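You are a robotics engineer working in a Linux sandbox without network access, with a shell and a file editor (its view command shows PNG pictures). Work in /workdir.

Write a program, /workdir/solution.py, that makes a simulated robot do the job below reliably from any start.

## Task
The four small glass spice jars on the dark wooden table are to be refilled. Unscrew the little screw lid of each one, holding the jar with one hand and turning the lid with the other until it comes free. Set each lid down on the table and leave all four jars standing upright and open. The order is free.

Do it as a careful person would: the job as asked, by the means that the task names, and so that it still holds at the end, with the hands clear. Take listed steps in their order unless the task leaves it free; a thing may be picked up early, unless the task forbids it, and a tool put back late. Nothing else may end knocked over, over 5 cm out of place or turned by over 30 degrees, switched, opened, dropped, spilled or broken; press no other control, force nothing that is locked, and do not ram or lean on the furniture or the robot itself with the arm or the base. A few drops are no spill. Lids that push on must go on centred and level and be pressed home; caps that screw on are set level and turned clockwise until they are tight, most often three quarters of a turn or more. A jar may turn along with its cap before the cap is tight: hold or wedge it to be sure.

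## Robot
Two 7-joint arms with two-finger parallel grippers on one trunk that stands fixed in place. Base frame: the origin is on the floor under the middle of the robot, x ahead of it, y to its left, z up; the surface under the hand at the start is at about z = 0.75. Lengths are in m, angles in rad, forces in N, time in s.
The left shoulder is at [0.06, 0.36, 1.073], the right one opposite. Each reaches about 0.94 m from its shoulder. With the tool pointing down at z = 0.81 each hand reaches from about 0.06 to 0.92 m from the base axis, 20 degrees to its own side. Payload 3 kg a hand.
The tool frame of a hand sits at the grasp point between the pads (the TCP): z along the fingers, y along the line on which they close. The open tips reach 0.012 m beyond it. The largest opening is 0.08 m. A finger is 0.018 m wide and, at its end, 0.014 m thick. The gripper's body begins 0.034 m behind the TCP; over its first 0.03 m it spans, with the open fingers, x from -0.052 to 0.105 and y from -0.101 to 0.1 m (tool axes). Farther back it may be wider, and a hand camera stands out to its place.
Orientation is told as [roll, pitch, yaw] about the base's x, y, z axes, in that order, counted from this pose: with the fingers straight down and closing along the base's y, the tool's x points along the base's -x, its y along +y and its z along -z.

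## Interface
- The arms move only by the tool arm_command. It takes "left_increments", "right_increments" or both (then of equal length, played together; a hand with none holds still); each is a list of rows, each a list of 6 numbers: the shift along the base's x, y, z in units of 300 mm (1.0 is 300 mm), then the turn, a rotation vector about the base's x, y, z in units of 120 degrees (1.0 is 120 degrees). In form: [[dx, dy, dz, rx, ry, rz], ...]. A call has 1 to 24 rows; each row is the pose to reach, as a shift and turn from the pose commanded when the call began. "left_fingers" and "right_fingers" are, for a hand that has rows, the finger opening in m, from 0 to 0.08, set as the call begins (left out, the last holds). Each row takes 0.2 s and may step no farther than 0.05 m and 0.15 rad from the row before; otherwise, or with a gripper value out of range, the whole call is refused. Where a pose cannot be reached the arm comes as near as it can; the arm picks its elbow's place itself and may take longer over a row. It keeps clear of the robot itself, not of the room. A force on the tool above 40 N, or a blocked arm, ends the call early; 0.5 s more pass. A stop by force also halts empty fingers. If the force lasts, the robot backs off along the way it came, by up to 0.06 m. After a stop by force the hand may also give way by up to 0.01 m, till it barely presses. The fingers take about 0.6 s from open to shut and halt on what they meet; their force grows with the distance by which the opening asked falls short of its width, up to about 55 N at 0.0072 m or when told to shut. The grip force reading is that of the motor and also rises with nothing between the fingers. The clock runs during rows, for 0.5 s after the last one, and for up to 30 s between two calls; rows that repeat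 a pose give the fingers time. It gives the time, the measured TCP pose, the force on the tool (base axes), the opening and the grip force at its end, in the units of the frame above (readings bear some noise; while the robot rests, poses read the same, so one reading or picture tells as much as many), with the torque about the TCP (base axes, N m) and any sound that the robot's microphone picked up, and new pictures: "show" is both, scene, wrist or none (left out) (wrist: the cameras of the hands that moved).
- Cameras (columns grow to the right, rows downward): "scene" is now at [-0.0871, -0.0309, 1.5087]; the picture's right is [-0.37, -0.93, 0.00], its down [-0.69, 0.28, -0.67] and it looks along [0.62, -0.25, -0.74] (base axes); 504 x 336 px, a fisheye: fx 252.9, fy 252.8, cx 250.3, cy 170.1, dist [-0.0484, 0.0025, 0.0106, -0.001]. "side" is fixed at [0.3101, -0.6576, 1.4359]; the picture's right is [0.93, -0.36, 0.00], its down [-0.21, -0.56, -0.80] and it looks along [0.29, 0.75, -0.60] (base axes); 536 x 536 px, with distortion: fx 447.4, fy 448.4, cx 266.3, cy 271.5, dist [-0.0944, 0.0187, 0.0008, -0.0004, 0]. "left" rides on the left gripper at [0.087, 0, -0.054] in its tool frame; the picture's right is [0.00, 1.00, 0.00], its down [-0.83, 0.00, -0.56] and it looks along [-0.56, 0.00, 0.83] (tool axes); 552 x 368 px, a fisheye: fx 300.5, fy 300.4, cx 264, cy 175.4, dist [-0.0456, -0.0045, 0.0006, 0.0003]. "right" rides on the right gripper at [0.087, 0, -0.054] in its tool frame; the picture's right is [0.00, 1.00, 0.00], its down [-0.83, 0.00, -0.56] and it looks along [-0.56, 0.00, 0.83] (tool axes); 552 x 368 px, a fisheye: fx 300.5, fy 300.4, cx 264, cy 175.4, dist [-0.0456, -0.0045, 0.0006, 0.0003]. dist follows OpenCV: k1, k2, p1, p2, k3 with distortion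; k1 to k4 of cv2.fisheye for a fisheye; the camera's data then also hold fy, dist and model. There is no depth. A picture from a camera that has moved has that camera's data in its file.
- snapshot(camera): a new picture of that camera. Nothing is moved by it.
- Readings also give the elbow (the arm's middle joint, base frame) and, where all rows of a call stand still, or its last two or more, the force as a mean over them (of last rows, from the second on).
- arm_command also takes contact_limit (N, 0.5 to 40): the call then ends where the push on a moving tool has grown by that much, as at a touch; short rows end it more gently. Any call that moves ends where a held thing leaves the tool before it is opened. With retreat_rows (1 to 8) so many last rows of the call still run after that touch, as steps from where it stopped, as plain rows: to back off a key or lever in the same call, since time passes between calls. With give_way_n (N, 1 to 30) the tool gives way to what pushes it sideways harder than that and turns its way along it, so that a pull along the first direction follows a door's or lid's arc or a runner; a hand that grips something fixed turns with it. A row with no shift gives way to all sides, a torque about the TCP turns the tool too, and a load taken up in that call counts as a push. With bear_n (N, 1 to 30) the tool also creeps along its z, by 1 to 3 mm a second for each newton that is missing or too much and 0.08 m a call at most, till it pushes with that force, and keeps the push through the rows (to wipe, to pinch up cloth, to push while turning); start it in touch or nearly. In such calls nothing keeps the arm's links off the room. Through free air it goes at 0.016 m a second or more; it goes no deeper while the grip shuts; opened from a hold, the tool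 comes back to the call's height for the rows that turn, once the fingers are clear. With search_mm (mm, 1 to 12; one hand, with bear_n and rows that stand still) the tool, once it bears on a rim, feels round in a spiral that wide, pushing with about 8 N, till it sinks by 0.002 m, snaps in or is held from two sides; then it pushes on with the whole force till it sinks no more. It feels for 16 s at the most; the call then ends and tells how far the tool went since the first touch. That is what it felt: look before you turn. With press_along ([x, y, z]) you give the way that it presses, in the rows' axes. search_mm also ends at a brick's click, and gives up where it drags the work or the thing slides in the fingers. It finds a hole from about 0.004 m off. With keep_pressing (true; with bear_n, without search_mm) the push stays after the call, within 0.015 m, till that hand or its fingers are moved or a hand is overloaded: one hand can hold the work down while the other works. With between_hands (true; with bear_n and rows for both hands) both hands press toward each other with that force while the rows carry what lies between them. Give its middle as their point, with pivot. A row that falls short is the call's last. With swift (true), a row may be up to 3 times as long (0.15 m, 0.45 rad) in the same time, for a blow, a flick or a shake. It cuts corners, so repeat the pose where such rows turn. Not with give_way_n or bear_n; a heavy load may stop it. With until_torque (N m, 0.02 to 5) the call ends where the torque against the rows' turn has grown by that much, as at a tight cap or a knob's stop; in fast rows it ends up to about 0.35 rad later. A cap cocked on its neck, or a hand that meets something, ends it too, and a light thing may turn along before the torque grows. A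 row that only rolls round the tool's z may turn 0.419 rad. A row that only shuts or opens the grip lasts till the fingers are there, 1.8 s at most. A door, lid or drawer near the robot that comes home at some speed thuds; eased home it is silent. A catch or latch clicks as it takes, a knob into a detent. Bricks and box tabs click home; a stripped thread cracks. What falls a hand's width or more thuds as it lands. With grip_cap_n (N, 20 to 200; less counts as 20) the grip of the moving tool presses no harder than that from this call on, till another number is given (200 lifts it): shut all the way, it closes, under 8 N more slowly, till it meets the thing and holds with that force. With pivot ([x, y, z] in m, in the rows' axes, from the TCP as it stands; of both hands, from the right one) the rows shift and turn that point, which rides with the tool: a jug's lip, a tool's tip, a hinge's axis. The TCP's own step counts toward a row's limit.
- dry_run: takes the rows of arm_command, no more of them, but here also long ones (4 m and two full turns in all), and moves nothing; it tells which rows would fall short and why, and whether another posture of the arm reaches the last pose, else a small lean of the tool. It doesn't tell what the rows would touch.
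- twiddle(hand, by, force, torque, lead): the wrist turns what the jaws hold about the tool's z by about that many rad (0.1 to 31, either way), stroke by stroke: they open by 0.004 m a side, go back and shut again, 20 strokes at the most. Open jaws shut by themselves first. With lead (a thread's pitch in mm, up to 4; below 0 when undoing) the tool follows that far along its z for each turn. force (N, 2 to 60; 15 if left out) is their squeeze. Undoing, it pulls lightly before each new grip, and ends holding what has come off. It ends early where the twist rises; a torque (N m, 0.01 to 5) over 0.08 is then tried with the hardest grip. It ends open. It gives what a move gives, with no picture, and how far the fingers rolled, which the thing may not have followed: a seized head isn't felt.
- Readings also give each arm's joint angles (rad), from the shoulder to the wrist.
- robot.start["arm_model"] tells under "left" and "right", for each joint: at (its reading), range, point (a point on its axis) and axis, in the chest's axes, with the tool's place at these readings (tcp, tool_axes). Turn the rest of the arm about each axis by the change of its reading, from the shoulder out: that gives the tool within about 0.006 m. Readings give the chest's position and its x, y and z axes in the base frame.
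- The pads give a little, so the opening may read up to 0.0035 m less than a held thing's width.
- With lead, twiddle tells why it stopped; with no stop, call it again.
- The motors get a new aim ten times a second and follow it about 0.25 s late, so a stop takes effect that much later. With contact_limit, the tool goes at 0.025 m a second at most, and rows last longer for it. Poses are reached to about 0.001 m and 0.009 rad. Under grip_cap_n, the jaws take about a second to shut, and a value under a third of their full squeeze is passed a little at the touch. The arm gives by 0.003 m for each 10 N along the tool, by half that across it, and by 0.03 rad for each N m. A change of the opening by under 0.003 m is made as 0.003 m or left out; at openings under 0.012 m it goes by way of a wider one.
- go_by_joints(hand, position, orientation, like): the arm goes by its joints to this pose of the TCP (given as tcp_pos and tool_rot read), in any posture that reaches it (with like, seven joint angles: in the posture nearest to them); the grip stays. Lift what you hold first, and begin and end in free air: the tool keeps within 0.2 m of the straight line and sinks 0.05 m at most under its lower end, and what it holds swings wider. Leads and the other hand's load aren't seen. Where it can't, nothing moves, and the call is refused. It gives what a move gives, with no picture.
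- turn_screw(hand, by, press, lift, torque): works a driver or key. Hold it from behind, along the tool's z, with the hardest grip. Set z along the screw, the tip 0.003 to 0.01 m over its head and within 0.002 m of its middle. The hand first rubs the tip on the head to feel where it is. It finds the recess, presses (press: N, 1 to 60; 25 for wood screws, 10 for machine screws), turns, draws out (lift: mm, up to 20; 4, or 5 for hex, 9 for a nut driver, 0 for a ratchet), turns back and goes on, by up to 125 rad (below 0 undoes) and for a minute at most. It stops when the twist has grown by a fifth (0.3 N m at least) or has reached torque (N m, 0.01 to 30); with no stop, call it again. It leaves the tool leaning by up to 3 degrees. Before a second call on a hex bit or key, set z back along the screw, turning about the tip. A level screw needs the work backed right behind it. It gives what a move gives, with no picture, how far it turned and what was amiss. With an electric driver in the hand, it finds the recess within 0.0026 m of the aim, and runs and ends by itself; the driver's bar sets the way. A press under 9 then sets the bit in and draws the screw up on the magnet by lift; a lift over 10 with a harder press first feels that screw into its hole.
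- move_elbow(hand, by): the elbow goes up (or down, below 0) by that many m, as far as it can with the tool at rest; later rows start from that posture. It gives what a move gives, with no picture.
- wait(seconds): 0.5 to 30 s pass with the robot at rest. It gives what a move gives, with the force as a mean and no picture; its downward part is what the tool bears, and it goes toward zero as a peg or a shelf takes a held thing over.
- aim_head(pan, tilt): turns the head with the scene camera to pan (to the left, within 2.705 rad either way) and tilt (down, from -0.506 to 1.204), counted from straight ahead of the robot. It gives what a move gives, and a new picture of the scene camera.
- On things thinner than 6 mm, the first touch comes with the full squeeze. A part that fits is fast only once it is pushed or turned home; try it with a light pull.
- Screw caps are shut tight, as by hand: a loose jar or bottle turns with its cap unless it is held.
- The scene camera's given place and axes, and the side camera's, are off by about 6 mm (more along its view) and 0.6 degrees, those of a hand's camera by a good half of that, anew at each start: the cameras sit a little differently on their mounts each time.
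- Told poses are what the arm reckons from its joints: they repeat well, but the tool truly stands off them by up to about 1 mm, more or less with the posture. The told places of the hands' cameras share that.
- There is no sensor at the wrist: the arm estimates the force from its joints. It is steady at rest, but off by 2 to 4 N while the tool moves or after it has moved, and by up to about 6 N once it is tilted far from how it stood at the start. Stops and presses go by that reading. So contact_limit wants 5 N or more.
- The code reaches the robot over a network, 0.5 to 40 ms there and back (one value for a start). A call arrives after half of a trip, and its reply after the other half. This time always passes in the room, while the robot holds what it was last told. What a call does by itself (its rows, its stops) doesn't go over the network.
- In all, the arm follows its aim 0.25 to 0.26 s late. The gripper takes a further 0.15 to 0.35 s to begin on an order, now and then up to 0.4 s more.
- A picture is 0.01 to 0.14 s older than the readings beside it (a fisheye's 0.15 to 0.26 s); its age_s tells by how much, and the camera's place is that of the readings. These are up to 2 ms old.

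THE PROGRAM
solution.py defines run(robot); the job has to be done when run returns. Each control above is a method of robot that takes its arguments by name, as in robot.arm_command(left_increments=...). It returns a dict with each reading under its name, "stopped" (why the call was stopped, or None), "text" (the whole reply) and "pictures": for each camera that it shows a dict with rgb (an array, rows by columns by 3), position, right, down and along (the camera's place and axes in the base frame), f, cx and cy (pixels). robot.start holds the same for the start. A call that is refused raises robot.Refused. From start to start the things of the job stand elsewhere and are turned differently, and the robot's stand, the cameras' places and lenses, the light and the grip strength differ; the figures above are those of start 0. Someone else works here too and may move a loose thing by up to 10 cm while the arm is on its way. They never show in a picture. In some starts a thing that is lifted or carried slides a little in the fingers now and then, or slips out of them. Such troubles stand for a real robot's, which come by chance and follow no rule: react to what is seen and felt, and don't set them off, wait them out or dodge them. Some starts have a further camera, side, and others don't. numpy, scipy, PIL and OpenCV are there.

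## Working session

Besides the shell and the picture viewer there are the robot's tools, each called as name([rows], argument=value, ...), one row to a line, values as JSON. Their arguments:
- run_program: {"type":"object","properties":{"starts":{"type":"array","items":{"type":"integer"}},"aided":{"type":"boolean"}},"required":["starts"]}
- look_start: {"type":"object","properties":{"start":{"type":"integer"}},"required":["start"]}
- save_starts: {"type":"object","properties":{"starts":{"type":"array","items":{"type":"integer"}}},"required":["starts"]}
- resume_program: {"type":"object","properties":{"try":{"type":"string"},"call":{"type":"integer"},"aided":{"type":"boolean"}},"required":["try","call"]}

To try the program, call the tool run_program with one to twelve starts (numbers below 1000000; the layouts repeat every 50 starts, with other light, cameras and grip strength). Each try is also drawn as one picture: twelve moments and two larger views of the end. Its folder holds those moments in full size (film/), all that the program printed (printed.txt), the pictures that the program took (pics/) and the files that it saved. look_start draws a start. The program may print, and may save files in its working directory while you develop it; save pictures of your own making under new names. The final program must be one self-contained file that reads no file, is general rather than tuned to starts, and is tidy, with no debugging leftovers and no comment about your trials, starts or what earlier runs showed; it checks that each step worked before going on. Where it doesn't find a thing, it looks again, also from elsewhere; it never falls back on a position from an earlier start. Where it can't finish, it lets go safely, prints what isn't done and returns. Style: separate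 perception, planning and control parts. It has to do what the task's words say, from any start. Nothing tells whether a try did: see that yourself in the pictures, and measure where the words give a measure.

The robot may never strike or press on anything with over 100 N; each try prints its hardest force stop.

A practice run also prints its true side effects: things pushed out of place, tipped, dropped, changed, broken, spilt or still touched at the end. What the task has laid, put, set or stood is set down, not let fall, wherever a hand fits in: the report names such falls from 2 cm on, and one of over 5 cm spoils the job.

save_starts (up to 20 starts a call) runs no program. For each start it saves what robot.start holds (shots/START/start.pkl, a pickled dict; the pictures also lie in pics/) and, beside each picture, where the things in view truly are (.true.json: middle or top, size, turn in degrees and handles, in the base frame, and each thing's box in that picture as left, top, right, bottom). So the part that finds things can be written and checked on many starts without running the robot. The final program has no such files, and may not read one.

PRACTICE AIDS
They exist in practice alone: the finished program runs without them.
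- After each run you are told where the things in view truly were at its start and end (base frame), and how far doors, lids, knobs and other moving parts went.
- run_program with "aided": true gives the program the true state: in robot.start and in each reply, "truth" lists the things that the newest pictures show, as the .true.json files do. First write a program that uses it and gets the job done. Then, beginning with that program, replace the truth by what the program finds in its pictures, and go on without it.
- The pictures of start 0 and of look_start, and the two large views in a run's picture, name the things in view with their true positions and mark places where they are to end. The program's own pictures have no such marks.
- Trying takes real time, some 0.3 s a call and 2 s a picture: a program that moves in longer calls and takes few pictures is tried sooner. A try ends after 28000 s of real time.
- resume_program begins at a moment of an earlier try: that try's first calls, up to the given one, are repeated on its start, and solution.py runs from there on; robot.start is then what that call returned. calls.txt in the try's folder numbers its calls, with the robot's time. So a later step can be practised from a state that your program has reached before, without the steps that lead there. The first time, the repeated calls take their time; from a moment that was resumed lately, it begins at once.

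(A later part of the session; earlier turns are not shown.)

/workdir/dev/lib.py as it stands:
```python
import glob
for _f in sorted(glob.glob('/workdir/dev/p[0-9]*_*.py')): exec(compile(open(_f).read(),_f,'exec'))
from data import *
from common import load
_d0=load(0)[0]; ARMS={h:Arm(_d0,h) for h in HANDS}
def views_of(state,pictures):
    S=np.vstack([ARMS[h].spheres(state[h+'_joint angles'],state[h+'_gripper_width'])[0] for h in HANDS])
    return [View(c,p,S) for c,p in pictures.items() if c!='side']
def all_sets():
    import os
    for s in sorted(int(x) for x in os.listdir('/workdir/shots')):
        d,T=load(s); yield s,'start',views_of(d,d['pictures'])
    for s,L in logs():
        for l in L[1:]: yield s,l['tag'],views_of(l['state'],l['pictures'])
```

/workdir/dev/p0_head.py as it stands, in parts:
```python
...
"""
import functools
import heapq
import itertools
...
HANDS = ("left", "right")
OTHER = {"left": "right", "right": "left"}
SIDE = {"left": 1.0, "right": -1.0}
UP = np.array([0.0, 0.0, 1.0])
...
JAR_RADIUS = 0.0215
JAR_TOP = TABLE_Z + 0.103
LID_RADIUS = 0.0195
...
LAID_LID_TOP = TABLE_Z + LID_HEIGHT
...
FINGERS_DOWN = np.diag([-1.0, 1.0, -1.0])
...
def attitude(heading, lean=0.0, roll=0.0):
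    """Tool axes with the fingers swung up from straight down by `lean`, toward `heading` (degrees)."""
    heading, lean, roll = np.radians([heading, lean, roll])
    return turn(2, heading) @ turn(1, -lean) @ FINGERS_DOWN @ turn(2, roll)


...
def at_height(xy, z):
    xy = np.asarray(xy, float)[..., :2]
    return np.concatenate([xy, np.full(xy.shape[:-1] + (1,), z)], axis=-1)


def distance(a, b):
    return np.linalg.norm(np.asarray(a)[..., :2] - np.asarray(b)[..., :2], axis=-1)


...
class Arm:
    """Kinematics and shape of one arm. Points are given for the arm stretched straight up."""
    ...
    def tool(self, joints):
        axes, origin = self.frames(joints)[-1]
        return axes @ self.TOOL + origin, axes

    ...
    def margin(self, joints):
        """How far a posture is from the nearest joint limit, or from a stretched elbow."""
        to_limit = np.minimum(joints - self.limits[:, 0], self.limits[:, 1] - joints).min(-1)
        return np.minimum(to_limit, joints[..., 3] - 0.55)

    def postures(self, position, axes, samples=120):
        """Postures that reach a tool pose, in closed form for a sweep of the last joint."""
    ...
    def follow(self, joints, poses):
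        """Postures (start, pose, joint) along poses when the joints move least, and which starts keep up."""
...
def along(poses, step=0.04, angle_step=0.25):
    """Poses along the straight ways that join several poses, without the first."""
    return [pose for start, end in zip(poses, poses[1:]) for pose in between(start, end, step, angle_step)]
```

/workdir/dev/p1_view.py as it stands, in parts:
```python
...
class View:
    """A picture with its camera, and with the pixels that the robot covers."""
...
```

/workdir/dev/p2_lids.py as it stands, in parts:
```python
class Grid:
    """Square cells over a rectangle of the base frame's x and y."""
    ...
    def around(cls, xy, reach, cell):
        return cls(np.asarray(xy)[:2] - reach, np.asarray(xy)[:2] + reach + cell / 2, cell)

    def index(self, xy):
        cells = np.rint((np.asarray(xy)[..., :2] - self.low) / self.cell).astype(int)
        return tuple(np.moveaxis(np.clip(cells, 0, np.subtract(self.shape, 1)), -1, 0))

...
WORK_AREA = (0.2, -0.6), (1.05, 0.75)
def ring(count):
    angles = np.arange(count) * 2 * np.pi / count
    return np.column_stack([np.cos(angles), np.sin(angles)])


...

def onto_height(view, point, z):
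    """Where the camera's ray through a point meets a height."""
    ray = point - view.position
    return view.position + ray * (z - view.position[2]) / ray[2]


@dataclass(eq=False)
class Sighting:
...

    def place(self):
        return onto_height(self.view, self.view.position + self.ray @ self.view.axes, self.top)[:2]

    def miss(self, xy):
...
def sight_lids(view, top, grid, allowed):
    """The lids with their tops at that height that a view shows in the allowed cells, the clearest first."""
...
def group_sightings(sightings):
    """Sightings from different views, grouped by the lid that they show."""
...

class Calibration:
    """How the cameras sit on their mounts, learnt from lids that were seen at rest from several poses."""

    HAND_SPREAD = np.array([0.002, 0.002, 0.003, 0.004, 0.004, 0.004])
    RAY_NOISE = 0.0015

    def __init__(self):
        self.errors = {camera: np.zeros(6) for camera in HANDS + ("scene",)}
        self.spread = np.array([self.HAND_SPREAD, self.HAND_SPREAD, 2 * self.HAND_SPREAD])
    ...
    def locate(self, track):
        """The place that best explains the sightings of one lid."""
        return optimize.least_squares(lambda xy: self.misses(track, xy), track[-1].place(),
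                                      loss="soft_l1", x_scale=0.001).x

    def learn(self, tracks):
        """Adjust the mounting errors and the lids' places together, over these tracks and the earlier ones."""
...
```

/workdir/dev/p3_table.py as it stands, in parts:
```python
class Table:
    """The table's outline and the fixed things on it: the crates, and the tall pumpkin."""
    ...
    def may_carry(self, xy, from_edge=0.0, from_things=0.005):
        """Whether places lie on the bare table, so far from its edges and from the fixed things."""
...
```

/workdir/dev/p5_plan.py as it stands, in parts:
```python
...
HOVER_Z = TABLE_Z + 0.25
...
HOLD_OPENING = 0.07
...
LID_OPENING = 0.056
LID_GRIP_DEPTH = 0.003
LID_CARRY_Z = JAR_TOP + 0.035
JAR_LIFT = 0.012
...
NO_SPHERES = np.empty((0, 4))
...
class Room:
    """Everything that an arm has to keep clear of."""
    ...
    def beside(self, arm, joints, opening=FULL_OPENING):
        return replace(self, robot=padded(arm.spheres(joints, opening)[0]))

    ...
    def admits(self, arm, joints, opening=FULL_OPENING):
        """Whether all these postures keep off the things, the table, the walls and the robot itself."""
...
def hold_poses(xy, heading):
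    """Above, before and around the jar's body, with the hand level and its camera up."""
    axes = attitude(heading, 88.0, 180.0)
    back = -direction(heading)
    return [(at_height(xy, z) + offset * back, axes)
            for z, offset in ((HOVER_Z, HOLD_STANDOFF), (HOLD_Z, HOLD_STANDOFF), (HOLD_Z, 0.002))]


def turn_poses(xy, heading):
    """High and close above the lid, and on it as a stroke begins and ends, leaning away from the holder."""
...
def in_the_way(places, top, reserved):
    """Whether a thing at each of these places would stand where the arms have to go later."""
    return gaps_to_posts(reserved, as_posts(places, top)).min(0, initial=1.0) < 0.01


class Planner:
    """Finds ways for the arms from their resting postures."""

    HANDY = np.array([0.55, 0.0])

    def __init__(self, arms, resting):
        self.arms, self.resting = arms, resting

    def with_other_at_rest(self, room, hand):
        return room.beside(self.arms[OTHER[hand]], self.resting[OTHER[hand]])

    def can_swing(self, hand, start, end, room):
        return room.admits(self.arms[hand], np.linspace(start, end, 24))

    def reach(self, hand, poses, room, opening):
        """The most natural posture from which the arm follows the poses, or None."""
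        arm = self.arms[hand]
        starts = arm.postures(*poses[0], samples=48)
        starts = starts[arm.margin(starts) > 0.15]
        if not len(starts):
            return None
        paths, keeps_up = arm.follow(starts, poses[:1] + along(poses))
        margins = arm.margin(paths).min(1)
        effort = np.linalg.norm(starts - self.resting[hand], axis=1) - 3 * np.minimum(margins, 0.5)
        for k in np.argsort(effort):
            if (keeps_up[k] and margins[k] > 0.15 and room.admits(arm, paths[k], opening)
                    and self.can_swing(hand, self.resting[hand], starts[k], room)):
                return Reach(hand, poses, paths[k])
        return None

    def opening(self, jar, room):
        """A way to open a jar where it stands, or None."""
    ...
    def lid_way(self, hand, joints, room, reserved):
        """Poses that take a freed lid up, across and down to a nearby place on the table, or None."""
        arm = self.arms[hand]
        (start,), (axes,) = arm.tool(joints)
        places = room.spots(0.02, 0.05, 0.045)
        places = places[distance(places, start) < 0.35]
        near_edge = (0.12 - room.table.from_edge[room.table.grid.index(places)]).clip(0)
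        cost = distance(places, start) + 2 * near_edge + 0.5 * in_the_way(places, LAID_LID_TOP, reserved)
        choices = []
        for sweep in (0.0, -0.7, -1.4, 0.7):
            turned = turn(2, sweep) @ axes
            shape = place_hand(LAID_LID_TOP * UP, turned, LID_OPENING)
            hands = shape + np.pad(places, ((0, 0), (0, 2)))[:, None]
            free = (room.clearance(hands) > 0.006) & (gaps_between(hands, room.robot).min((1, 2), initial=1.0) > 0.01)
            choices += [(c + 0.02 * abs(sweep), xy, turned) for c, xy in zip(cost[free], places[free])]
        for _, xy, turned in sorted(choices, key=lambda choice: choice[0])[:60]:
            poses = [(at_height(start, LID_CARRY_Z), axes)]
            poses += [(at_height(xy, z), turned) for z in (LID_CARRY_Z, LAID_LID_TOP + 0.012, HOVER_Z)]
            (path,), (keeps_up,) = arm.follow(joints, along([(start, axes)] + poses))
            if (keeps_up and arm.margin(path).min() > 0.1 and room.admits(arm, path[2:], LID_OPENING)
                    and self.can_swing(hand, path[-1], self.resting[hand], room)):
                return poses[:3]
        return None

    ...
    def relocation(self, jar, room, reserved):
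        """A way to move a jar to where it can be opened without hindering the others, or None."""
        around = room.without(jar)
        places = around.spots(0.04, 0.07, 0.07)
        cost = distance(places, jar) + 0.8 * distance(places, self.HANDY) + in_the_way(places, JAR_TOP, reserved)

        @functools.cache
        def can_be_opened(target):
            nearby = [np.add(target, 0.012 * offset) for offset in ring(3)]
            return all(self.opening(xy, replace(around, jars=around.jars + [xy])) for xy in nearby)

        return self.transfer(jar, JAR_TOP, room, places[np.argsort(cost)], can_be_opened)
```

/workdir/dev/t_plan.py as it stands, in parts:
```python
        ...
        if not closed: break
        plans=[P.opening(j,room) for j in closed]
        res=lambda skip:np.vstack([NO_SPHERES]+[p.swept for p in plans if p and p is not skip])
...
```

```bash
cd /workdir/dev; python3 - <<'E'
s=open('p5_plan.py').read()
s=s.replace('''        cost = distance(places, jar) + 0.8 * distance(places, self.HANDY) + in_the_way(places, JAR_TOP, reserved)
''','''        places = places[distance(places, jar) > 0.02]
        cost = distance(places, jar) + 3 * self.awkwardness(places) + in_the_way(places, JAR_TOP, reserved)
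''')
s=s.replace('''            nearby = [np.add(target, 0.012 * offset) for offset in ring(3)]
''','''            nearby = target + np.vstack([[0.0, 0.0], 0.012 * ring(3)])
''')
s=s.replace('''    HANDY = np.array([0.55, 0.0])

    def __init__(self, arms, resting):
        self.arms, self.resting = arms, resting
''','''    def __init__(self, arms, resting):
        self.arms, self.resting = arms, resting

    @staticmethod
    def awkwardness(xy):
        """How far places lie outside the patch where both arms work with ease."""
        return np.linalg.norm((np.abs(xy - np.array([0.52, 0.0])) - [0.08, 0.17]).clip(0), axis=-1)
''')
open('p5_plan.py','w').write(s)
s=open('t_plan.py').read()
s=s.replace("        plans=[P","        closed.sort(key=lambda j:-P.awkwardness(j))\n        plans=[P")
open('t_plan.py','w').write(s)
E
export OMP_NUM_THREADS=1; timeout 550 python3 t_plan.py 0 20 > a.txt 2>&1 & timeout 550 python3 t_plan.py 20 40 > b.txt 2>&1; wait; cat a.txt b.txt | sed 's/ d0\.[0-9]*//g; s/\[[^]]*\]->//g' ; cat ../runs/004_start7/printed.txt | cut -c1-260 | head -24
```

```text
0 4 MOVE r [ 0.68 -0.16] | r100 | l-100 | l-70 | r100 4s
1 no frame
2 no frame
3 4 r0 | r130 | r60 | l-80 3s
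4 4 MOVE l [0.68 0.16] | r90 | r80 | r30 | r90 5s
5 4 r80 | r100 | r30 | r20 3s
6 4 r80 | r100 | l-70 | l-80 2s
7 4 l-80 | r80 | r80 | r80 3s
8 4 MOVE l [0.6  0.16] | MOVE r [ 0.52 -0.12] | r80 | r-10 | l-20 | r70 8s
9 4 MOVE l [0.52 0.  ] | MOVE r [ 0.64 -0.16] | r80 | l-100 | l0 | r70 8s
10 4 MOVE l [0.44 0.08] | r90 | l-100 | r80 | l-10 9s
11 4 MOVE r [ 0.48 -0.16] | l-80 | r80 | l-60 | r60 4s
12 4 MOVE l [0.48 0.16] | l-80 | r90 | r70 | r30 5s
13 4 MOVE l [0.64 0.12] | r120 | r90 | r-10 | l-70 5s
14 4 MOVE l [0.52 0.08] | MOVE l [ 0.52 -0.04] | MOVE r [ 0.68 -0.2 ] | l-90 | r90 | l-10 | r20 9s
15 4 MOVE l [0.44 0.16] | MOVE l [0.68 0.08] | MOVE l [0.4  0.28] | r20 | r80 | r80 | r30 8s
16 4 MOVE l [ 0.6  -0.08] | l-60 | r80 | r40 | r110 5s
17 4 MOVE l [ 0.4  -0.08] | MOVE l [0.48 0.08] | r80 | r-20 | r80 | l-10 14s
18 4 MOVE l [0.44 0.2 ] | MOVE l [0.48 0.08] | MOVE r [ 0.72 -0.2 ] | l-60 | r80 | r10 | r20 11s
19 4 MOVE r [ 0.64 -0.16] | r70 | r40 | r80 | r90 4s
20 4 r70 | r0 | r100 | r70 4s
21 4 r90 | l-100 | l-140 | r50 3s
22 4 MOVE l [0.64 0.  ] | MOVE l [ 0.6  -0.12] | MOVE r [ 0.48 -0.12] | l-10 | r90 | l-120 | r70 13s
23 no frame
24 4 MOVE r [ 0.68 -0.24] | MOVE l [0.56 0.16] | l0 | r70 | r60 | l-10 7s
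25 4 MOVE l [0.48 0.2 ] | r120 | r20 | r80 | r20 4s
26 4 MOVE l [ 0.4  -0.04] | MOVE r [ 0.6  -0.32] | l-40 | r70 | r80 | l-10 13s
27 4 MOVE l [0.6  0.04] | l-30 | r90 | r40 | r80 4s
28 4 MOVE r [0.64 0.  ] | r110 | r10 | r70 | r70 5s
29 4 MOVE l [0.48 0.2 ] | r70 | r10 | r30 | r110 4s
30 4 MOVE l [ 0.64 -0.12] | MOVE r [ 0.52 -0.16] | r30 | r100 | l-60 | r70 12s
31 4 MOVE l [ 0.56 -0.16] | r100 | l-80 | r80 | r80 5s
32 4 MOVE l [0.68 0.16] | r20 | l-50 | r80 | r120 4s
33 4 MOVE r [0.64 0.16] | r120 | r80 | r110 | r60 5s
34 4 MOVE l [0.56 0.24] | MOVE l [ 0.6  -0.08] | MOVE r [ 0.68 -0.16] | r100 | r30 | r40 | r20 11s
35 4 r90 | r10 | r110 | r50 3s
36 4 MOVE r [ 0.6  -0.16] | MOVE l [0.52 0.16] | MOVE r [ 0.48 -0.16] | r100 | l-10 | l0 | r70 10s
37 no frame
38 4 MOVE l [ 0.64 -0.04] | r10 | r90 | r0 | r70 6s
39 4 MOVE r [ 0.68 -0.24] | MOVE l [0.6 0.2] | l-30 | r-10 | r50 | r20 7s
like [-0.11  0.28 -0.14  2.41  1.35  1.68  0.44]
time: 2.5
left_tcp_pos: [0.5868, 0.1787, 1.0263]
left_tool_rot: [0.0, 0.0, 0.0]
left_force: [2.0, 0.6, 0.5]
left_ft_torque: [-0.03, 0.16, -0.04]
left_gripper_width: 0.0801
left_grasp_force: 0.2
left_j
t=2.5 right p=[0.4937, -0.2594, 0.9597] r=[0.012, 1.534, -1.557] F=[-1.7, 0.4, 1.3] T=[-0.07, 0.05, -0.23] w=0.0801 g=0.0 q=[-0.136, 0.278, -0.12, 2.407, 1.34, 1.679, 0.436]
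t=4.2 right p=[0.4946, -0.2589, 0.8133] r=[0.075, 1.538, -1.494] F=[-0.6, 1.5, 2.3] T=[-0.13, 0.06, -0.04] w=0.0801 g=0.0 q=[-0.155, 0.696, -0.084, 2.227, 1.358, 1.637, 0.201]
t=5.6 right p=[0.4935, -0.2258, 0.8129] r=[0.03, 1.536, -1.548] F=[0.2, -2.3, 1.6] T=[-0.12, 0.02, -0.08] w=0.0801 g=0.0 q=[-0.101, 0.682, -0.063, 2.258, 1.431, 1.604, 0.192]
t=7.4 right p=[0.4936, -0.2258, 0.813] r=[0.011, 1.536, -1.567] F=[-0.2, -2.1, 1.5] T=[-0.08, 0.05, -0.13] w=0.0413 g=44.2 q=[-0.101, 0.682, -0.063, 2.258, 1.431, 1.604, 0.194] [('spice jar', [0.494, -0.224, 0.8], 105.0, 0), ('lid', [0.494, -0.224, 0.845], 105
like [ 0.28  0.64  0.68  1.62 -0.09  0.96 -1.38]
time: 10.4
left_tcp_pos: [0.4934, -0.1846, 0.9704]
left_tool_rot: [0.0, -0.311, -2.276]
left_force: [2.5, 2.2, -0.7]
left_ft_torque: [-0.15, 0.43, -0.07]
left_gripper_width: 0.0801
left_grasp_force: 0
t=10.4 left p=[0.4934, -0.1846, 0.9704] r=[0.0, -0.311, -2.276] F=[2.5, 2.2, -0.7] T=[-0.15, 0.43, -0.07] w=0.0801 g=0.0 q=[0.297, 0.632, 0.658, 1.613, -0.075, 0.958, -1.388]
t=11.7 left p=[0.4946, -0.2082, 0.9001] r=[0.0, -0.319, -2.258] F=[1.5, -0.1, -0.5] T=[0.06, 0.22, 0.01] w=0.0598 g=0.0 q=[0.374, 0.78, 0.606, 1.557, -0.127, 0.862, -1.356]
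t=13.4 left p=[0.4929, -0.2249, 0.847] r=[-0.005, -0.312, -2.276] F=[1.2, 0.1, 0.0] T=[0.06, 0.17, -0.11] w=0.0598 g=0.1 q=[0.438, 0.902, 0.565, 1.478, -0.168, 0.824, -1.356]
```

```bash
cd /workdir/dev; cat > p6_control.py <<'E'
# ======================================================================================
# Control
# ======================================================================================

class Trouble(Exception):
    """A step did not go as planned."""


class Body:
    """Moves the robot, keeps its latest readings, and checks that each move arrived."""

    ROW_SHIFT, ROW_TURN, ROWS_PER_CALL = 0.3, np.radians(120.0), 20

    def __init__(self, robot):
        self.robot = robot
        self.state = dict(robot.start)
        self.arms = {hand: Arm(robot.start, hand) for hand in HANDS}
        self.aims = {hand: self.pose(hand) for hand in HANDS}

    def pose(self, hand):
        axes = Rotation.from_euler("xyz", self.state[f"{hand}_tool_rot"]).as_matrix() @ FINGERS_DOWN
        return np.array(self.state[f"{hand}_tcp_pos"], float), axes

    def joints(self, hand):
        return np.array(self.state[f"{hand}_joint angles"], float)

    def width(self, hand):
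        return self.state[f"{hand}_gripper_width"]

    def force(self, hand):
        return np.array(self.state[f"{hand}_force"], float)

    def spheres(self):
        return np.vstack([self.arms[hand].spheres(self.joints(hand), self.width(hand))[0] for hand in HANDS])

    def call(self, control, **arguments):
        try:
            reply = getattr(self.robot, control)(**arguments)
        except self.robot.Refused as refusal:
            raise Trouble(f"{control} was refused: {refusal}") from refusal
        self.state.update(reply)
        return reply

    def picture(self, camera):
        return self.call("snapshot", camera=camera)["pictures"][camera]

    def move(self, hand, poses, step=0.03, **options):
        """Go straight from pose to pose. Gives the reason if the move was stopped, else None."""
        way = along([self.aims[hand]] + poses, step, 0.13)
        for first in range(0, len(way), self.ROWS_PER_CALL):
            part = way[first:first + self.ROWS_PER_CALL]
            position, axes = self.aims[hand]
            rows = [np.append((p - position) / self.ROW_SHIFT,
                              Rotation.from_matrix(a @ axes.T).as_rotvec() / self.ROW_TURN).tolist() for p, a in part]
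            stopped = self.call("arm_command", **{f"{hand}_increments": rows}, **options)["stopped"]
            self.aims[hand] = self.pose(hand) if stopped else part[-1]
            if stopped:
                return stopped
        return None

    def check_arrival(self, hand, stopped):
        (position, axes), (aim, aim_axes) = self.pose(hand), self.aims[hand]
        if stopped or np.linalg.norm(position - aim) > 0.008 or np.abs(axes - aim_axes).max() > 0.08:
            self.aims[hand] = position, axes
            raise Trouble(f"the {hand} hand did not arrive: {stopped or 'it fell short'}")

    def go(self, hand, poses, step=0.03, **options):
        self.check_arrival(hand, self.move(hand, poses, step, **options))

    def feel_way(self, hand, poses):
        """Go slowly, and give up at a touch."""
        self.go(hand, poses, 0.008, contact_limit=8.0)

    def swing(self, hand, pose, joints):
        """Go to a pose by the joints, into a given posture."""
        orientation = Rotation.from_matrix(pose[1] @ FINGERS_DOWN).as_euler("xyz")
        reply = self.call("go_by_joints", hand=hand, position=pose[0].tolist(), orientation=orientation.tolist(),
                          like=joints.tolist())
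        self.aims[hand] = pose
        self.check_arrival(hand, reply["stopped"])

    def set_fingers(self, hand, opening):
        self.move(hand, [self.aims[hand]], **{f"{hand}_fingers": opening})

    def open(self, hand, opening):
        for _ in range(3):
            if abs(self.width(hand) - opening) < 0.004:
                return
            self.set_fingers(hand, opening)
        raise Trouble(f"the {hand} hand did not open")

    def holds(self, hand, radius):
        return abs(self.width(hand) - 2 * radius + 0.001) < 0.005

    def grip(self, hand, radius):
        self.set_fingers(hand, 0.0)
        if self.width(hand) > 2 * radius + 0.001:
            self.set_fingers(hand, 0.0)
        if not self.holds(hand, radius):
            raise Trouble(f"the {hand} hand shut to {self.width(hand):.4f} m instead of {2 * radius} m")

    def set_down(self, hand, z):
        """Lower what the hand holds until the table bears it, which should be with the tool at z, and let go."""
        position, axes = self.aims[hand]
        touched = self.move(hand, [(at_height(position, z - 0.012), axes)], 0.002, contact_limit=6.0)
        if not touched or self.pose(hand)[0][2] > z + 0.015:
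            raise Trouble(f"the {hand} hand did not meet the table where it should")
        self.open(hand, LID_OPENING)


E
cat > p7_job.py <<'E'
# ======================================================================================
# The job
# ======================================================================================

class Job:
    """Looks at the table, does one thing, and looks again, until all jars are open."""

    REST = {hand: (np.array([0.4, 0.33 * SIDE[hand], 1.23]), attitude(-18.0 * SIDE[hand])) for hand in HANDS}
    MOST_ROUNDS = 24
    MOST_STROKES = 12

    def __init__(self, robot):
        self.body = Body(robot)
        self.calibration = Calibration()
        self.table = self.planner = None
        self.closed, self.opened, self.lids = [], [], []
        self.tracks = []

    # ---- looking ----

    def view(self, camera):
        return View(camera, self.body.picture(camera), self.body.spheres(), self.calibration.errors[camera])

    def room(self):
        return Room(self.table, self.closed + self.opened, self.lids, NO_SPHERES)

    def survey(self):
        """With both hands at rest, find what is on the table."""
        views = [self.view(camera) for camera in HANDS + ("scene",)]
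        self.table = self.table or Table(views)
        self.tracks = find_lids(views, self.table)
        self.calibration.learn(self.tracks)
        self.take_stock()

    def take_stock(self):
        self.closed, self.lids = ([self.calibration.locate(track) for track in self.tracks if track[0].top == top]
                                  for top in (JAR_TOP, LAID_LID_TOP))

    def look_closer(self, hand, xy, top):
        """Check with a hand's camera that a lid is still at its place. Gives the place more exactly."""
        grid = Grid.around(xy, 0.06, 0.0015)
        sightings = sight_lids(self.view(hand), top, grid, distance(grid.points, xy) < 0.03)
        if not sightings or distance(sightings[0].place(), xy) > 0.012:
            raise Trouble(f"the {hand} camera shows no lid at {np.round(xy, 3)}")
        track = min(self.tracks, key=lambda track: distance(track[-1].place(), xy))
        track.append(sightings[0])
        self.calibration.learn([track])
        return sightings[0].place()

    def calibrate(self, hand):
        """Look at one lid from two sides, which tells how the hand's camera sits on its mount."""
        jar = min(self.closed, key=lambda xy: distance(xy, [0.5, 0.1 * SIDE[hand]]))
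        poses = [(at_height(jar, JAR_TOP + 0.12), attitude(heading * SIDE[hand])) for heading in (20, -50, -120)]
        try:
            for pose in poses:
                if self.planner.can_follow(hand, self.body.joints(hand), [pose], self.room()):
                    self.body.go(hand, [pose], 0.04)
                    self.look_closer(hand, jar, JAR_TOP)
        finally:
            self.rest(hand)
        self.take_stock()

    # ---- acting ----

    def rest(self, hand):
        self.body.swing(hand, self.REST[hand], self.planner.resting[hand])

    @contextlib.contextmanager
    def at_work(self, reach, opening):
        """Bring a hand over its work; afterwards, whatever happened, let go and take it back to rest."""
        hand = reach.hand
        try:
            self.body.open(hand, opening)
            self.body.swing(hand, reach.poses[0], reach.postures[0])
            yield hand
        finally:
            self.body.open(hand, opening)
            position, axes = self.body.aims[hand]
            if position[2] < HOVER_Z - 0.01:
                self.body.go(hand, [(at_height(position, HOVER_Z), axes)], 0.02)
            self.rest(hand)

    def open_jar(self, plan, reserved):
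        with self.at_work(plan.holder, HOLD_OPENING) as holder:
            xy = self.hold_jar(holder, plan.jar, plan.heading)
            with self.at_work(plan.turner, LID_OPENING) as turner:
                self.unscrew(turner, xy, plan.heading)
                self.opened.append(xy)
                self.lay_lid_down(turner, reserved)

    def hold_jar(self, hand, xy, heading):
        (above, axes), _, _ = hold_poses(xy, heading)
        self.body.go(hand, [(at_height(above, JAR_TOP + 0.075), axes)])
        for stage in (1, 2):
            xy = self.look_closer(hand, xy, JAR_TOP)
            self.body.feel_way(hand, [hold_poses(xy, heading)[stage]])
        self.body.grip(hand, JAR_RADIUS)
        return xy

    def unscrew(self, hand, xy, heading):
        """Turn the lid stroke by stroke, until a light pull lifts it."""
        self.body.go(hand, [turn_poses(xy, heading)[1]], 0.02)
        _, _, begin, end = turn_poses(self.look_closer(hand, xy, JAR_TOP), heading)
        self.body.feel_way(hand, [begin])
        for stroke in range(self.MOST_STROKES):
            self.body.grip(hand, LID_RADIUS)
            if stroke == 0 and self.lid_lifts(hand):
                return
            self.body.go(hand, [(end[0] + 0.0012 * UP, end[1])])
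            if not self.body.holds(OTHER[hand], JAR_RADIUS):
                raise Trouble("the jar is no longer held")
            if self.lid_lifts(hand):
                return
            self.body.open(hand, LID_OPENING)
            self.body.go(hand, [begin])
        raise Trouble("the lid did not come free")

    def lid_lifts(self, hand):
        """Pull lightly on the lid. If the thread holds it back, ease off again."""
        position, axes = self.body.aims[hand]
        self.body.go(hand, [(position + 0.005 * UP, axes)], 0.002)
        if not self.body.holds(hand, LID_RADIUS):
            raise Trouble("the lid slid out of the fingers")
        tension = (self.body.force(OTHER[hand])[2] - self.body.force(hand)[2]) / 2
        if self.body.pose(hand)[0][2] - position[2] > 0.003 and tension < 3.5:
            return True
        self.body.go(hand, [(position, axes)])
        return False

    def lay_lid_down(self, hand, reserved):
        holder = OTHER[hand]
        room = self.room().beside(self.body.arms[holder], self.body.joints(holder), 2 * JAR_RADIUS)
        way = self.planner.lid_way(hand, self.body.joints(hand), room, reserved)
        if way is None:
            raise Trouble("there is no place for the lid")
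        self.body.go(hand, way[:1], 0.008)
        self.body.go(hand, way[1:2], 0.02)
        self.body.feel_way(hand, way[2:])
        if not self.body.holds(hand, LID_RADIUS):
            raise Trouble("the lid slid out of the fingers")
        self.body.set_down(hand, LAID_LID_TOP - LID_GRIP_DEPTH)

    def transfer(self, plan):
        grip_z, axes = plan.top - LID_GRIP_DEPTH, plan.reach.poses[0][1]
        with self.at_work(plan.reach, LID_OPENING) as hand:
            self.body.go(hand, [(at_height(plan.route[0], JAR_TOP + 0.04), axes)], 0.02)
            xy = self.look_closer(hand, plan.route[0], plan.top)
            self.body.feel_way(hand, [(at_height(xy, grip_z + 0.02), axes), (at_height(xy, grip_z), axes)])
            self.body.grip(hand, LID_RADIUS)
            self.body.go(hand, [(at_height(xy, grip_z + JAR_LIFT), axes)], 0.004)
            self.body.go(hand, [(at_height(place, grip_z + JAR_LIFT), axes) for place in plan.route[1:]], 0.012)
            if not self.body.holds(hand, LID_RADIUS):
                raise Trouble("the load slid out of the fingers")
            self.body.set_down(hand, grip_z)

    # ---- deciding ----

    def next_step(self):
        """The next thing to do, as a function, or None. Jars are moved before any is opened."""
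        room = self.room()
        jars = sorted(self.closed, key=self.planner.awkwardness, reverse=True)
        plans = [self.planner.opening(jar, room) for jar in jars]
        ready = [plan for plan in plans if plan]
        for jar, plan in zip(jars, plans):
            move = not plan and self.planner.relocation(jar, room, np.vstack([NO_SPHERES] + [p.swept for p in ready]))
            if move:
                return functools.partial(self.transfer, move)
        if ready:
            return functools.partial(self.open_jar, ready[0], np.vstack([NO_SPHERES] + [p.swept for p in ready[1:]]))
        return None

    def attempt(self, step):
        try:
            step()
        except Trouble as trouble:
            print(f"Starting over from a new look, because {trouble}.")

    def prepare(self):
        for hand in HANDS:
            self.body.go(hand, [self.REST[hand]], 0.04)
        self.body.call("aim_head", pan=0.0, tilt=0.85)
        self.planner = Planner(self.body.arms, {hand: self.body.joints(hand) for hand in HANDS})
        self.survey()
        for hand in HANDS:
            self.attempt(functools.partial(self.calibrate, hand))

    def work(self):
        self.prepare()
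        for _ in range(self.MOST_ROUNDS):
            step = self.next_step()
            if step is None:
                break
            self.attempt(step)
            self.survey()


def run(robot):
    job = Job(robot)
    try:
        job.work()
    except Trouble as trouble:
        print(f"Stopped, because {trouble}.")
E
python3 - <<'E'
s=open('/workdir/dev/p0_head.py').read()
if 'contextlib' not in s: s=s.replace("import functools\n","import contextlib\nimport functools\n")
open('/workdir/dev/p0_head.py','w').write(s)
s=open('/workdir/dev/p2_lids.py').read()
s=s.replace('''class Calibration:''','''def find_lids(views, table):
    """The lids on jars and on the table, each as its sightings. Where two claim a sighting, the clearer has it."""
    grid = Grid(*WORK_AREA, 0.003)
    allowed = table.may_carry(grid.points, -0.01, -0.01)
    groups = [group for top in (JAR_TOP, LAID_LID_TOP)
              for group in group_sightings([s for view in views for s in sight_lids(view, top, grid, allowed)])]
    tracks = []
    for group in sorted(groups, key=lambda group: -sum(s.quality for s in group)):
        claimed = [s for track in tracks for s in track]
        own = [s for s in group if not any(s.view is c.view and distance(s.place(), c.place(s.top)) < LID_RADIUS
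                                           for c in claimed)]
        if sum(s.quality for s in own) > 0.3:
            tracks.append(own)
    return tracks


class Calibration:''')
s=s.replace('''    def place(self):
        return onto_height(self.view, self.view.position + self.ray @ self.view.axes, self.top)[:2]
''','''    def place(self, top=None):
        """Where the lid is, or where it would be with its top at another height."""
        ray = self.ray @ self.view.axes
        return (self.view.position + ray * ((top or self.top) - self.view.position[2]) / ray[2])[:2]
''')
a=s.index('def onto_height'); b=s.index('@dataclass(eq=False)'); s=s[:a]+s[b:]
open('/workdir/dev/p2_lids.py','w').write(s)
s=open('/workdir/dev/p5_plan.py').read()
s=s.replace('''    def reach(self, hand, poses''','''    def can_follow(self, hand, joints, poses, room):
        """Whether the arm can go on from a posture straight through the poses, and from there back to rest."""
        arm = self.arms[hand]
        (position,), (axes,) = arm.tool(joints)
        (path,), (keeps_up,) = arm.follow(joints, along([(position, axes)] + poses))
        return bool(keeps_up and arm.margin(path).min() > 0.1 and room.admits(arm, path, LID_OPENING)
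                    and self.can_swing(hand, path[-1], self.resting[hand], room))

    def reach(self, hand, poses''')
s=s.replace('''            (path,), (keeps_up,) = arm.follow(joints, along([(start, axes)] + poses))
            if (keeps_up and arm.margin(path).min() > 0.1 and room.admits(arm, path[2:], LID_OPENING)
                    and self.can_swing(hand, path[-1], self.resting[hand], room)):
                return poses[:3]
''','''            if self.can_follow(hand, joints, poses, room):
                return poses[:3]
''').replace('''        arm = self.arms[hand]
        (start,), (axes,) = arm.tool(joints)
''','''        (start,), (axes,) = self.arms[hand].tool(joints)
''').replace("LID_CARRY_Z = JAR_TOP + 0.035","LID_CARRY_Z = JAR_TOP + 0.033")
open('/workdir/dev/p5_plan.py','w').write(s)
E
cat > dbg.py <<'E'


# ---- development logging only ----
import pickle as _pk
_LOG=[]
_call=Body.call
def _r(a,n=4): return np.round(np.array(a,float),n).tolist()
def _logged(self,control,**a):
    rep=_call(self,control,**a)
    if control=='snapshot':
        _LOG.append(dict(tag=_TAG[-1],pictures=rep['pictures'],truth=rep.get('truth'),state={k:v for k,v in self.state.items() if k not in('pictures','truth','text')}))
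        if rep.get('truth') and a['camera']=='scene': print('    truth',[(t['name'][0],t['centre'],t['tilt']) for t in rep['truth'] if t['name'] in('lid','spice jar')])
        return rep
    h=a.get('hand') or ('left' if 'left_increments' in a else 'right'); s=self.state; o=OTHER[h]
    print(f"    t={s['time']:.1f} {_TAG[-1]} {control[:3]} {h[0]} p={s[h+'_tcp_pos']} F={s[h+'_force']} Tz={s[h+'_ft_torque'][2]} w={s[h+'_gripper_width']} oF={s[o+'_force']} ow={s[o+'_gripper_width']}",rep.get('stopped') or '',[l for l in rep['text'].split('\n') if 'sound' in l or 'hear' in l or 'short' in l] or '')
    return rep
Body.call=_logged
_TAG=['-']
def _wrap(name,before=None,after=None):
    f=getattr(Job,name)
    def g(self,*a,**k):
        _TAG.append(name)
        if before: print(name.upper(),before(self,*a))
        try: r=f(self,*a,**k)
        finally: _TAG.pop()
        if after: print(name.upper(),after(self,r,*a))
        return r
    setattr(Job,name,g)
_wrap('survey',after=lambda s,r,*a:f"t={s.body.state['time']:.0f} closed {_r(s.closed,3)} lids {_r(s.lids,3)} open {_r(s.opened,3)} q {[(len(t),round(float(sum(x.quality for x in t)),2)) for t in s.tracks]}")
_wrap('look_closer',after=lambda s,r,h,xy,*a:f"{h} {_r(r)} d={_r(1000*(r-xy),1)}")
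_wrap('open_jar',before=lambda s,p,*a:f"{_r(p.jar,3)} holder {p.holder.hand} {p.heading}")
_wrap('transfer',before=lambda s,p:f"{p.reach.hand} top {p.top} {_r(p.route[0],3)} -> {_r(p.route[-1],3)} z-axis {_r(p.reach.poses[0][1][:,2],2)}")
_wrap('lid_lifts',after=lambda s,r,*a:r)
for _n in ('hold_jar','unscrew','lay_lid_down','calibrate','rest'): _wrap(_n)
_run=run
def run(robot):
    try: _run(robot)
    finally: _pk.dump(_LOG,open('log.pkl','wb'))
E
cat > build.sh <<'E'
cd /workdir/dev; cat p[0-9]_*.py $1 > ../solution.py; python3 -c "import ast;ast.parse(open('/workdir/solution.py').read())"; wc -l ../solution.py
E
sh build.sh dbg.py
```

```text
1231 ../solution.py
```

run_program(starts=[7,0], aided=true)

```text
start 7: the program ran to its end; ended at 937 s after 454 calls; force stops 0; side effects: none; picture: runs/008_start7/film.png
truly, at the start (base frame, m): spice jar middle [0.494, -0.224, 0.8], turned 105.0 degrees; spice jar middle [0.36, -0.099, 0.8], turned -22.0 degrees; spice jar middle [0.523, 0.164, 0.8], turned -139.0 degrees; spice jar middle [0.673, -0.088, 0.8], turned 169.0 degrees; lid middle [0.494, -0.224, 0.844], turned 105.0 degrees; lid middle [0.523, 0.164, 0.844], turned -139.0 degrees; lid middle [0.36, -0.099, 0.844], turned -22.0 degrees; lid middle [0.673, -0.088, 0.844], turned 169.0 degrees; quince middle [0.825, 0.292, 0.795], turned -172.0 degrees; walnut middle [0.835, 0.035, 0.772], turned -96.0 degrees; walnut middle [0.854, 0.077, 0.771], turned -77.0 degrees; quince middle [0.822, 0.388, 0.797], turned -155.0 degrees; walnut middle [0.897, 0.122, 0.772], turned 70.0 degrees; walnut middle [0.876, 0.033, 0.771], turned -169.0 degrees; quince middle [0.918, 0.293, 0.797], turned -20.0 degrees; pumpkin middle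 [0.476, 0.528, 0.837], turned -89.0 degrees
truly, at the end (base frame, m): spice jar middle [0.494, -0.224, 0.8], turned 105.0 degrees; spice jar middle [0.339, -0.083, 0.8], turned -22.0 degrees; spice jar middle [0.523, 0.164, 0.8], turned -139.0 degrees; spice jar middle [0.673, -0.088, 0.8], turned 169.0 degrees; lid middle [0.494, -0.224, 0.844], turned 105.0 degrees; lid middle [0.523, 0.164, 0.844], turned -139.0 degrees
ow=0.056  
Starting over from a new look, because the right camera shows no lid at [ 0.34  -0.083].
    truth [('s', [0.494, -0.224, 0.8], 0), ('s', [0.34, -0.083, 0.8], 0), ('s', [0.523, 0.164, 0.8], 0), ('s', [0.673, -0.088, 0.8], 0), ('l', [0.494, -0.224, 0.844], 0), ('l', [0.523, 0.164, 0.844], 0)]
SURVEY t=888 closed [[0.673, -0.089], [0.339, -0.083], [0.523, 0.163], [0.494, -0.225]] lids [] open [] q [(3, 1.84), (3, 1.74), (3, 1.66), (3, 1.27)]
OPEN_JAR [0.339, -0.083] holder left -80.0
    t=899.7 open_jar go_ l p=[0.3329, -0.0483, 0.9997] F=[5.7, 1.3, 1.8] Tz=-0.25 w=0.0703 oF=[-0.5, 0.8, -0.8] ow=0.056  
    t=900.8 hold_jar arm l p=[0.3327, -0.0484, 0.9281] F=[5.1, 0.6, 0.7] Tz=-0.12 w=0.0703 oF=[-0.5, 0.3, -0.5] ow=0.056  
LOOK_CLOSER left [0.3386, -0.0837] d=[-0.1, -0.4]
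    t=912.4 hold_jar arm l p=[0.3322, -0.0492, 0.8131] F=[5.1, -0.1, 3.7] Tz=-0.16 w=0.0703 oF=[-0.6, 0.3, -0.9] ow=0.056  
LOOK_CLOSER left [0.3385, -0.0832] d=[-0.1, 0.5]
    t=920.8 hold_jar arm l p=[0.338, -0.0813, 0.8128] F=[4.2, 0.9, 1.9] Tz=-0.13 w=0.0703 oF=[-0.6, 0.5, -1.0] ow=0.056  
    t=922.4 hold_jar arm l p=[0.3378, -0.0815, 0.8129] F=[4.4, 0.8, 2.5] Tz=-0.13 w=0.0423 oF=[-0.4, 0.3, -0.9] ow=0.056  
    t=924.2 open_jar go_ r p=[0.3461, -0.1226, 1.0003] F=[-0.5, 1.7, 1.0] Tz=-0.01 w=0.056 oF=[5.8, 0.7, 2.1] ow=0.0423  
    t=925.9 unscrew arm r p=[0.3404, -0.0975, 0.8999] F=[-1.8, 0.0, 0.3] Tz=0.02 w=0.056 oF=[4.8, 0.9, 1.9] ow=0.0423  
    t=927.5 open_jar arm r p=[0.341, -0.0975, 1.0002] F=[-0.8, 1.5, -2.0] Tz=0.04 w=0.056 oF=[4.8, 1.0, 2.3] ow=0.0423  
    t=929.5 rest go_ r p=[0.4, -0.3303, 1.2302] F=[-1.5, 1.0, -0.6] Tz=0.02 w=0.056 oF=[5.1, 0.2, 2.7] ow=0.0423  
    t=930.6 open_jar arm l p=[0.3379, -0.0814, 0.8129] F=[5.3, -0.2, 2.6] Tz=-0.22 w=0.0703 oF=[-1.5, 0.9, -0.5] ow=0.056  
    t=933.1 open_jar arm l p=[0.3378, -0.0813, 1.0003] F=[5.6, -0.6, 1.3] Tz=-0.13 w=0.0703 oF=[-1.7, 1.2, -0.7] ow=0.056  
    t=937.3 rest go_ l p=[0.4001, 0.3298, 1.23] F=[1.8, 0.5, -2.2] Tz=-0.05 w=0.0703 oF=[-2.5, 1.7, -0.6] ow=0.056  
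Starting over from a new look, because the right camera shows no lid at [ 0.338 -0.083].
    truth [('s', [0.494, -0.224, 0.8], 0), ('s', [0.339, -0.083, 0.8], 0), ('s', [0.523, 0.164, 0.8], 0), ('s', [0.673, -0.088, 0.8], 0), ('l', [0.494, -0.224, 0.844], 0), ('l', [0.523, 0.164, 0.844], 0)]
SURVEY t=937 closed [[0.672, -0.089], [0.338, -0.084], [0.522, 0.163], [0.493, -0.225]] lids [] open [] q [(3, 1.83), (3, 1.77), (3, 1.69), (3, 1.34)]

start 0: the program ran to its end; ended at 668 s after 339 calls; force stops 0; side effects: spice jar was pushed out of place; picture: runs/008_start0/film.png
truly, at the start (base frame, m): spice jar middle [0.486, 0.12, 0.8], turned 124.0 degrees; spice jar middle [0.492, -0.051, 0.8], turned -77.0 degrees; spice jar middle [0.609, 0.015, 0.8], turned 79.0 degrees; spice jar middle [0.82, -0.206, 0.8], turned -10.0 degrees; lid middle [0.486, 0.12, 0.844], turned 124.0 degrees; lid middle [0.609, 0.015, 0.844], turned 79.0 degrees; lid middle [0.492, -0.051, 0.844], turned -77.0 degrees; lid middle [0.82, -0.206, 0.844], turned -10.0 degrees; quince middle [0.864, 0.326, 0.795], turned -169.0 degrees; pumpkin middle [0.502, 0.543, 0.837], turned -86.0 degrees; quince middle [0.855, 0.422, 0.797], turned -152.0 degrees; walnut middle [0.887, 0.07, 0.772], turned -93.0 degrees; walnut middle [0.945, 0.161, 0.772], turned 73.0 degrees; quince middle [0.957, 0.332, 0.797], turned -17.0 degrees; walnut middle [0.929, 0.07, 0.771], turned -166.0 degrees; quince middle [0.849, 0.516, 0.797], turned -50.0 degrees
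truly, at the end (base frame, m): spice jar middle [0.486, 0.12, 0.8], turned 124.0 degrees; spice jar middle [0.492, -0.051, 0.8], turned -77.0 degrees; spice jar middle [0.609, 0.015, 0.8], turned 79.0 degrees; spice jar middle [0.69, -0.161, 0.8], turned -10.0 degrees; lid middle [0.486, 0.12, 0.844], turned 124.0 degrees
0.3997, -0.3296, 1.2299] F=[0.1, 0.2, -1.3] Tz=0.01 w=0.0696 oF=[2.7, -1.9, 0.8] ow=0.056  
Starting over from a new look, because the left camera shows no lid at [ 0.676 -0.161].
    truth [('s', [0.486, 0.12, 0.8], 0), ('s', [0.492, -0.051, 0.8], 0), ('s', [0.609, 0.015, 0.8], 0), ('s', [0.677, -0.162, 0.8], 0), ('l', [0.486, 0.12, 0.844], 0)]
SURVEY t=623 closed [[0.61, 0.014], [0.492, -0.052], [0.677, -0.164], [0.486, 0.12]] lids [] open [] q [(3, 1.83), (3, 1.66), (3, 1.53), (3, 1.07)]
OPEN_JAR [0.677, -0.164] holder right 100.0
    t=632.7 open_jar go_ r p=[0.683, -0.198, 1.0003] F=[-5.8, 0.8, 1.2] Tz=-0.26 w=0.0696 oF=[2.5, -2.1, 1.4] ow=0.056  
    t=633.8 hold_jar arm r p=[0.6833, -0.198, 0.9283] F=[-4.5, 1.8, 2.0] Tz=-0.14 w=0.0696 oF=[1.8, -2.1, 1.4] ow=0.056  
LOOK_CLOSER right [0.6765, -0.1627] d=[-0.3, 0.9]
    t=643.6 hold_jar arm r p=[0.6825, -0.1974, 0.8133] F=[-4.4, 2.2, 2.6] Tz=-0.11 w=0.0696 oF=[2.6, -2.2, 1.1] ow=0.056  
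LOOK_CLOSER right [0.6768, -0.1624] d=[0.3, 0.3]
    t=650.1 hold_jar arm r p=[0.6769, -0.1642, 0.813] F=[-5.4, 1.1, 1.2] Tz=-0.22 w=0.0696 oF=[2.5, -2.2, 1.2] ow=0.056  
    t=651.9 hold_jar arm r p=[0.677, -0.1644, 0.813] F=[-5.4, 1.1, 1.2] Tz=-0.21 w=0.0417 oF=[2.5, -2.3, 1.2] ow=0.056  
    t=655.1 open_jar go_ l p=[0.6697, -0.1243, 0.9994] F=[2.0, -0.2, -0.6] Tz=-0.13 w=0.056 oF=[-5.1, 0.6, 2.8] ow=0.0417  
    t=656.8 unscrew arm l p=[0.6744, -0.1474, 0.8997] F=[0.4, -0.4, -0.1] Tz=-0.12 w=0.056 oF=[-5.0, 0.4, 2.6] ow=0.0417  
    t=658.4 open_jar arm l p=[0.6742, -0.1474, 0.9993] F=[2.4, 0.9, -0.4] Tz=-0.15 w=0.056 oF=[-5.0, 0.4, 2.8] ow=0.0417  
    t=661.8 rest go_ l p=[0.4, 0.3306, 1.2304] F=[2.0, -1.1, 1.8] Tz=-0.18 w=0.056 oF=[-4.4, 0.8, 1.1] ow=0.0417  
    t=662.9 open_jar arm r p=[0.6772, -0.1646, 0.813] F=[-4.6, 0.5, 1.1] Tz=-0.24 w=0.0697 oF=[2.1, -1.2, 1.8] ow=0.056  
    t=665.4 open_jar arm r p=[0.6772, -0.1642, 1.0007] F=[-5.3, 0.4, 0.8] Tz=-0.23 w=0.0697 oF=[2.5, -1.0, 2.0] ow=0.056  
    t=668.4 rest go_ r p=[0.3999, -0.3301, 1.2302] F=[0.1, 0.9, -1.7] Tz=0.05 w=0.0697 oF=[0.9, -1.3, -2.0] ow=0.056  
Starting over from a new look, because the left camera shows no lid at [ 0.677 -0.162].
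    truth [('s', [0.486, 0.12, 0.8], 0), ('s', [0.492, -0.051, 0.8], 0), ('s', [0.609, 0.015, 0.8], 0), ('s', [0.69, -0.161, 0.8], 0), ('l', [0.486, 0.12, 0.844], 0)]
SURVEY t=668 closed [[0.608, 0.015], [0.492, -0.051], [0.69, -0.162], [0.486, 0.121]] lids [] open [] q [(3, 1.79), (3, 1.67), (3, 1.45), (3, 1.2)]
```

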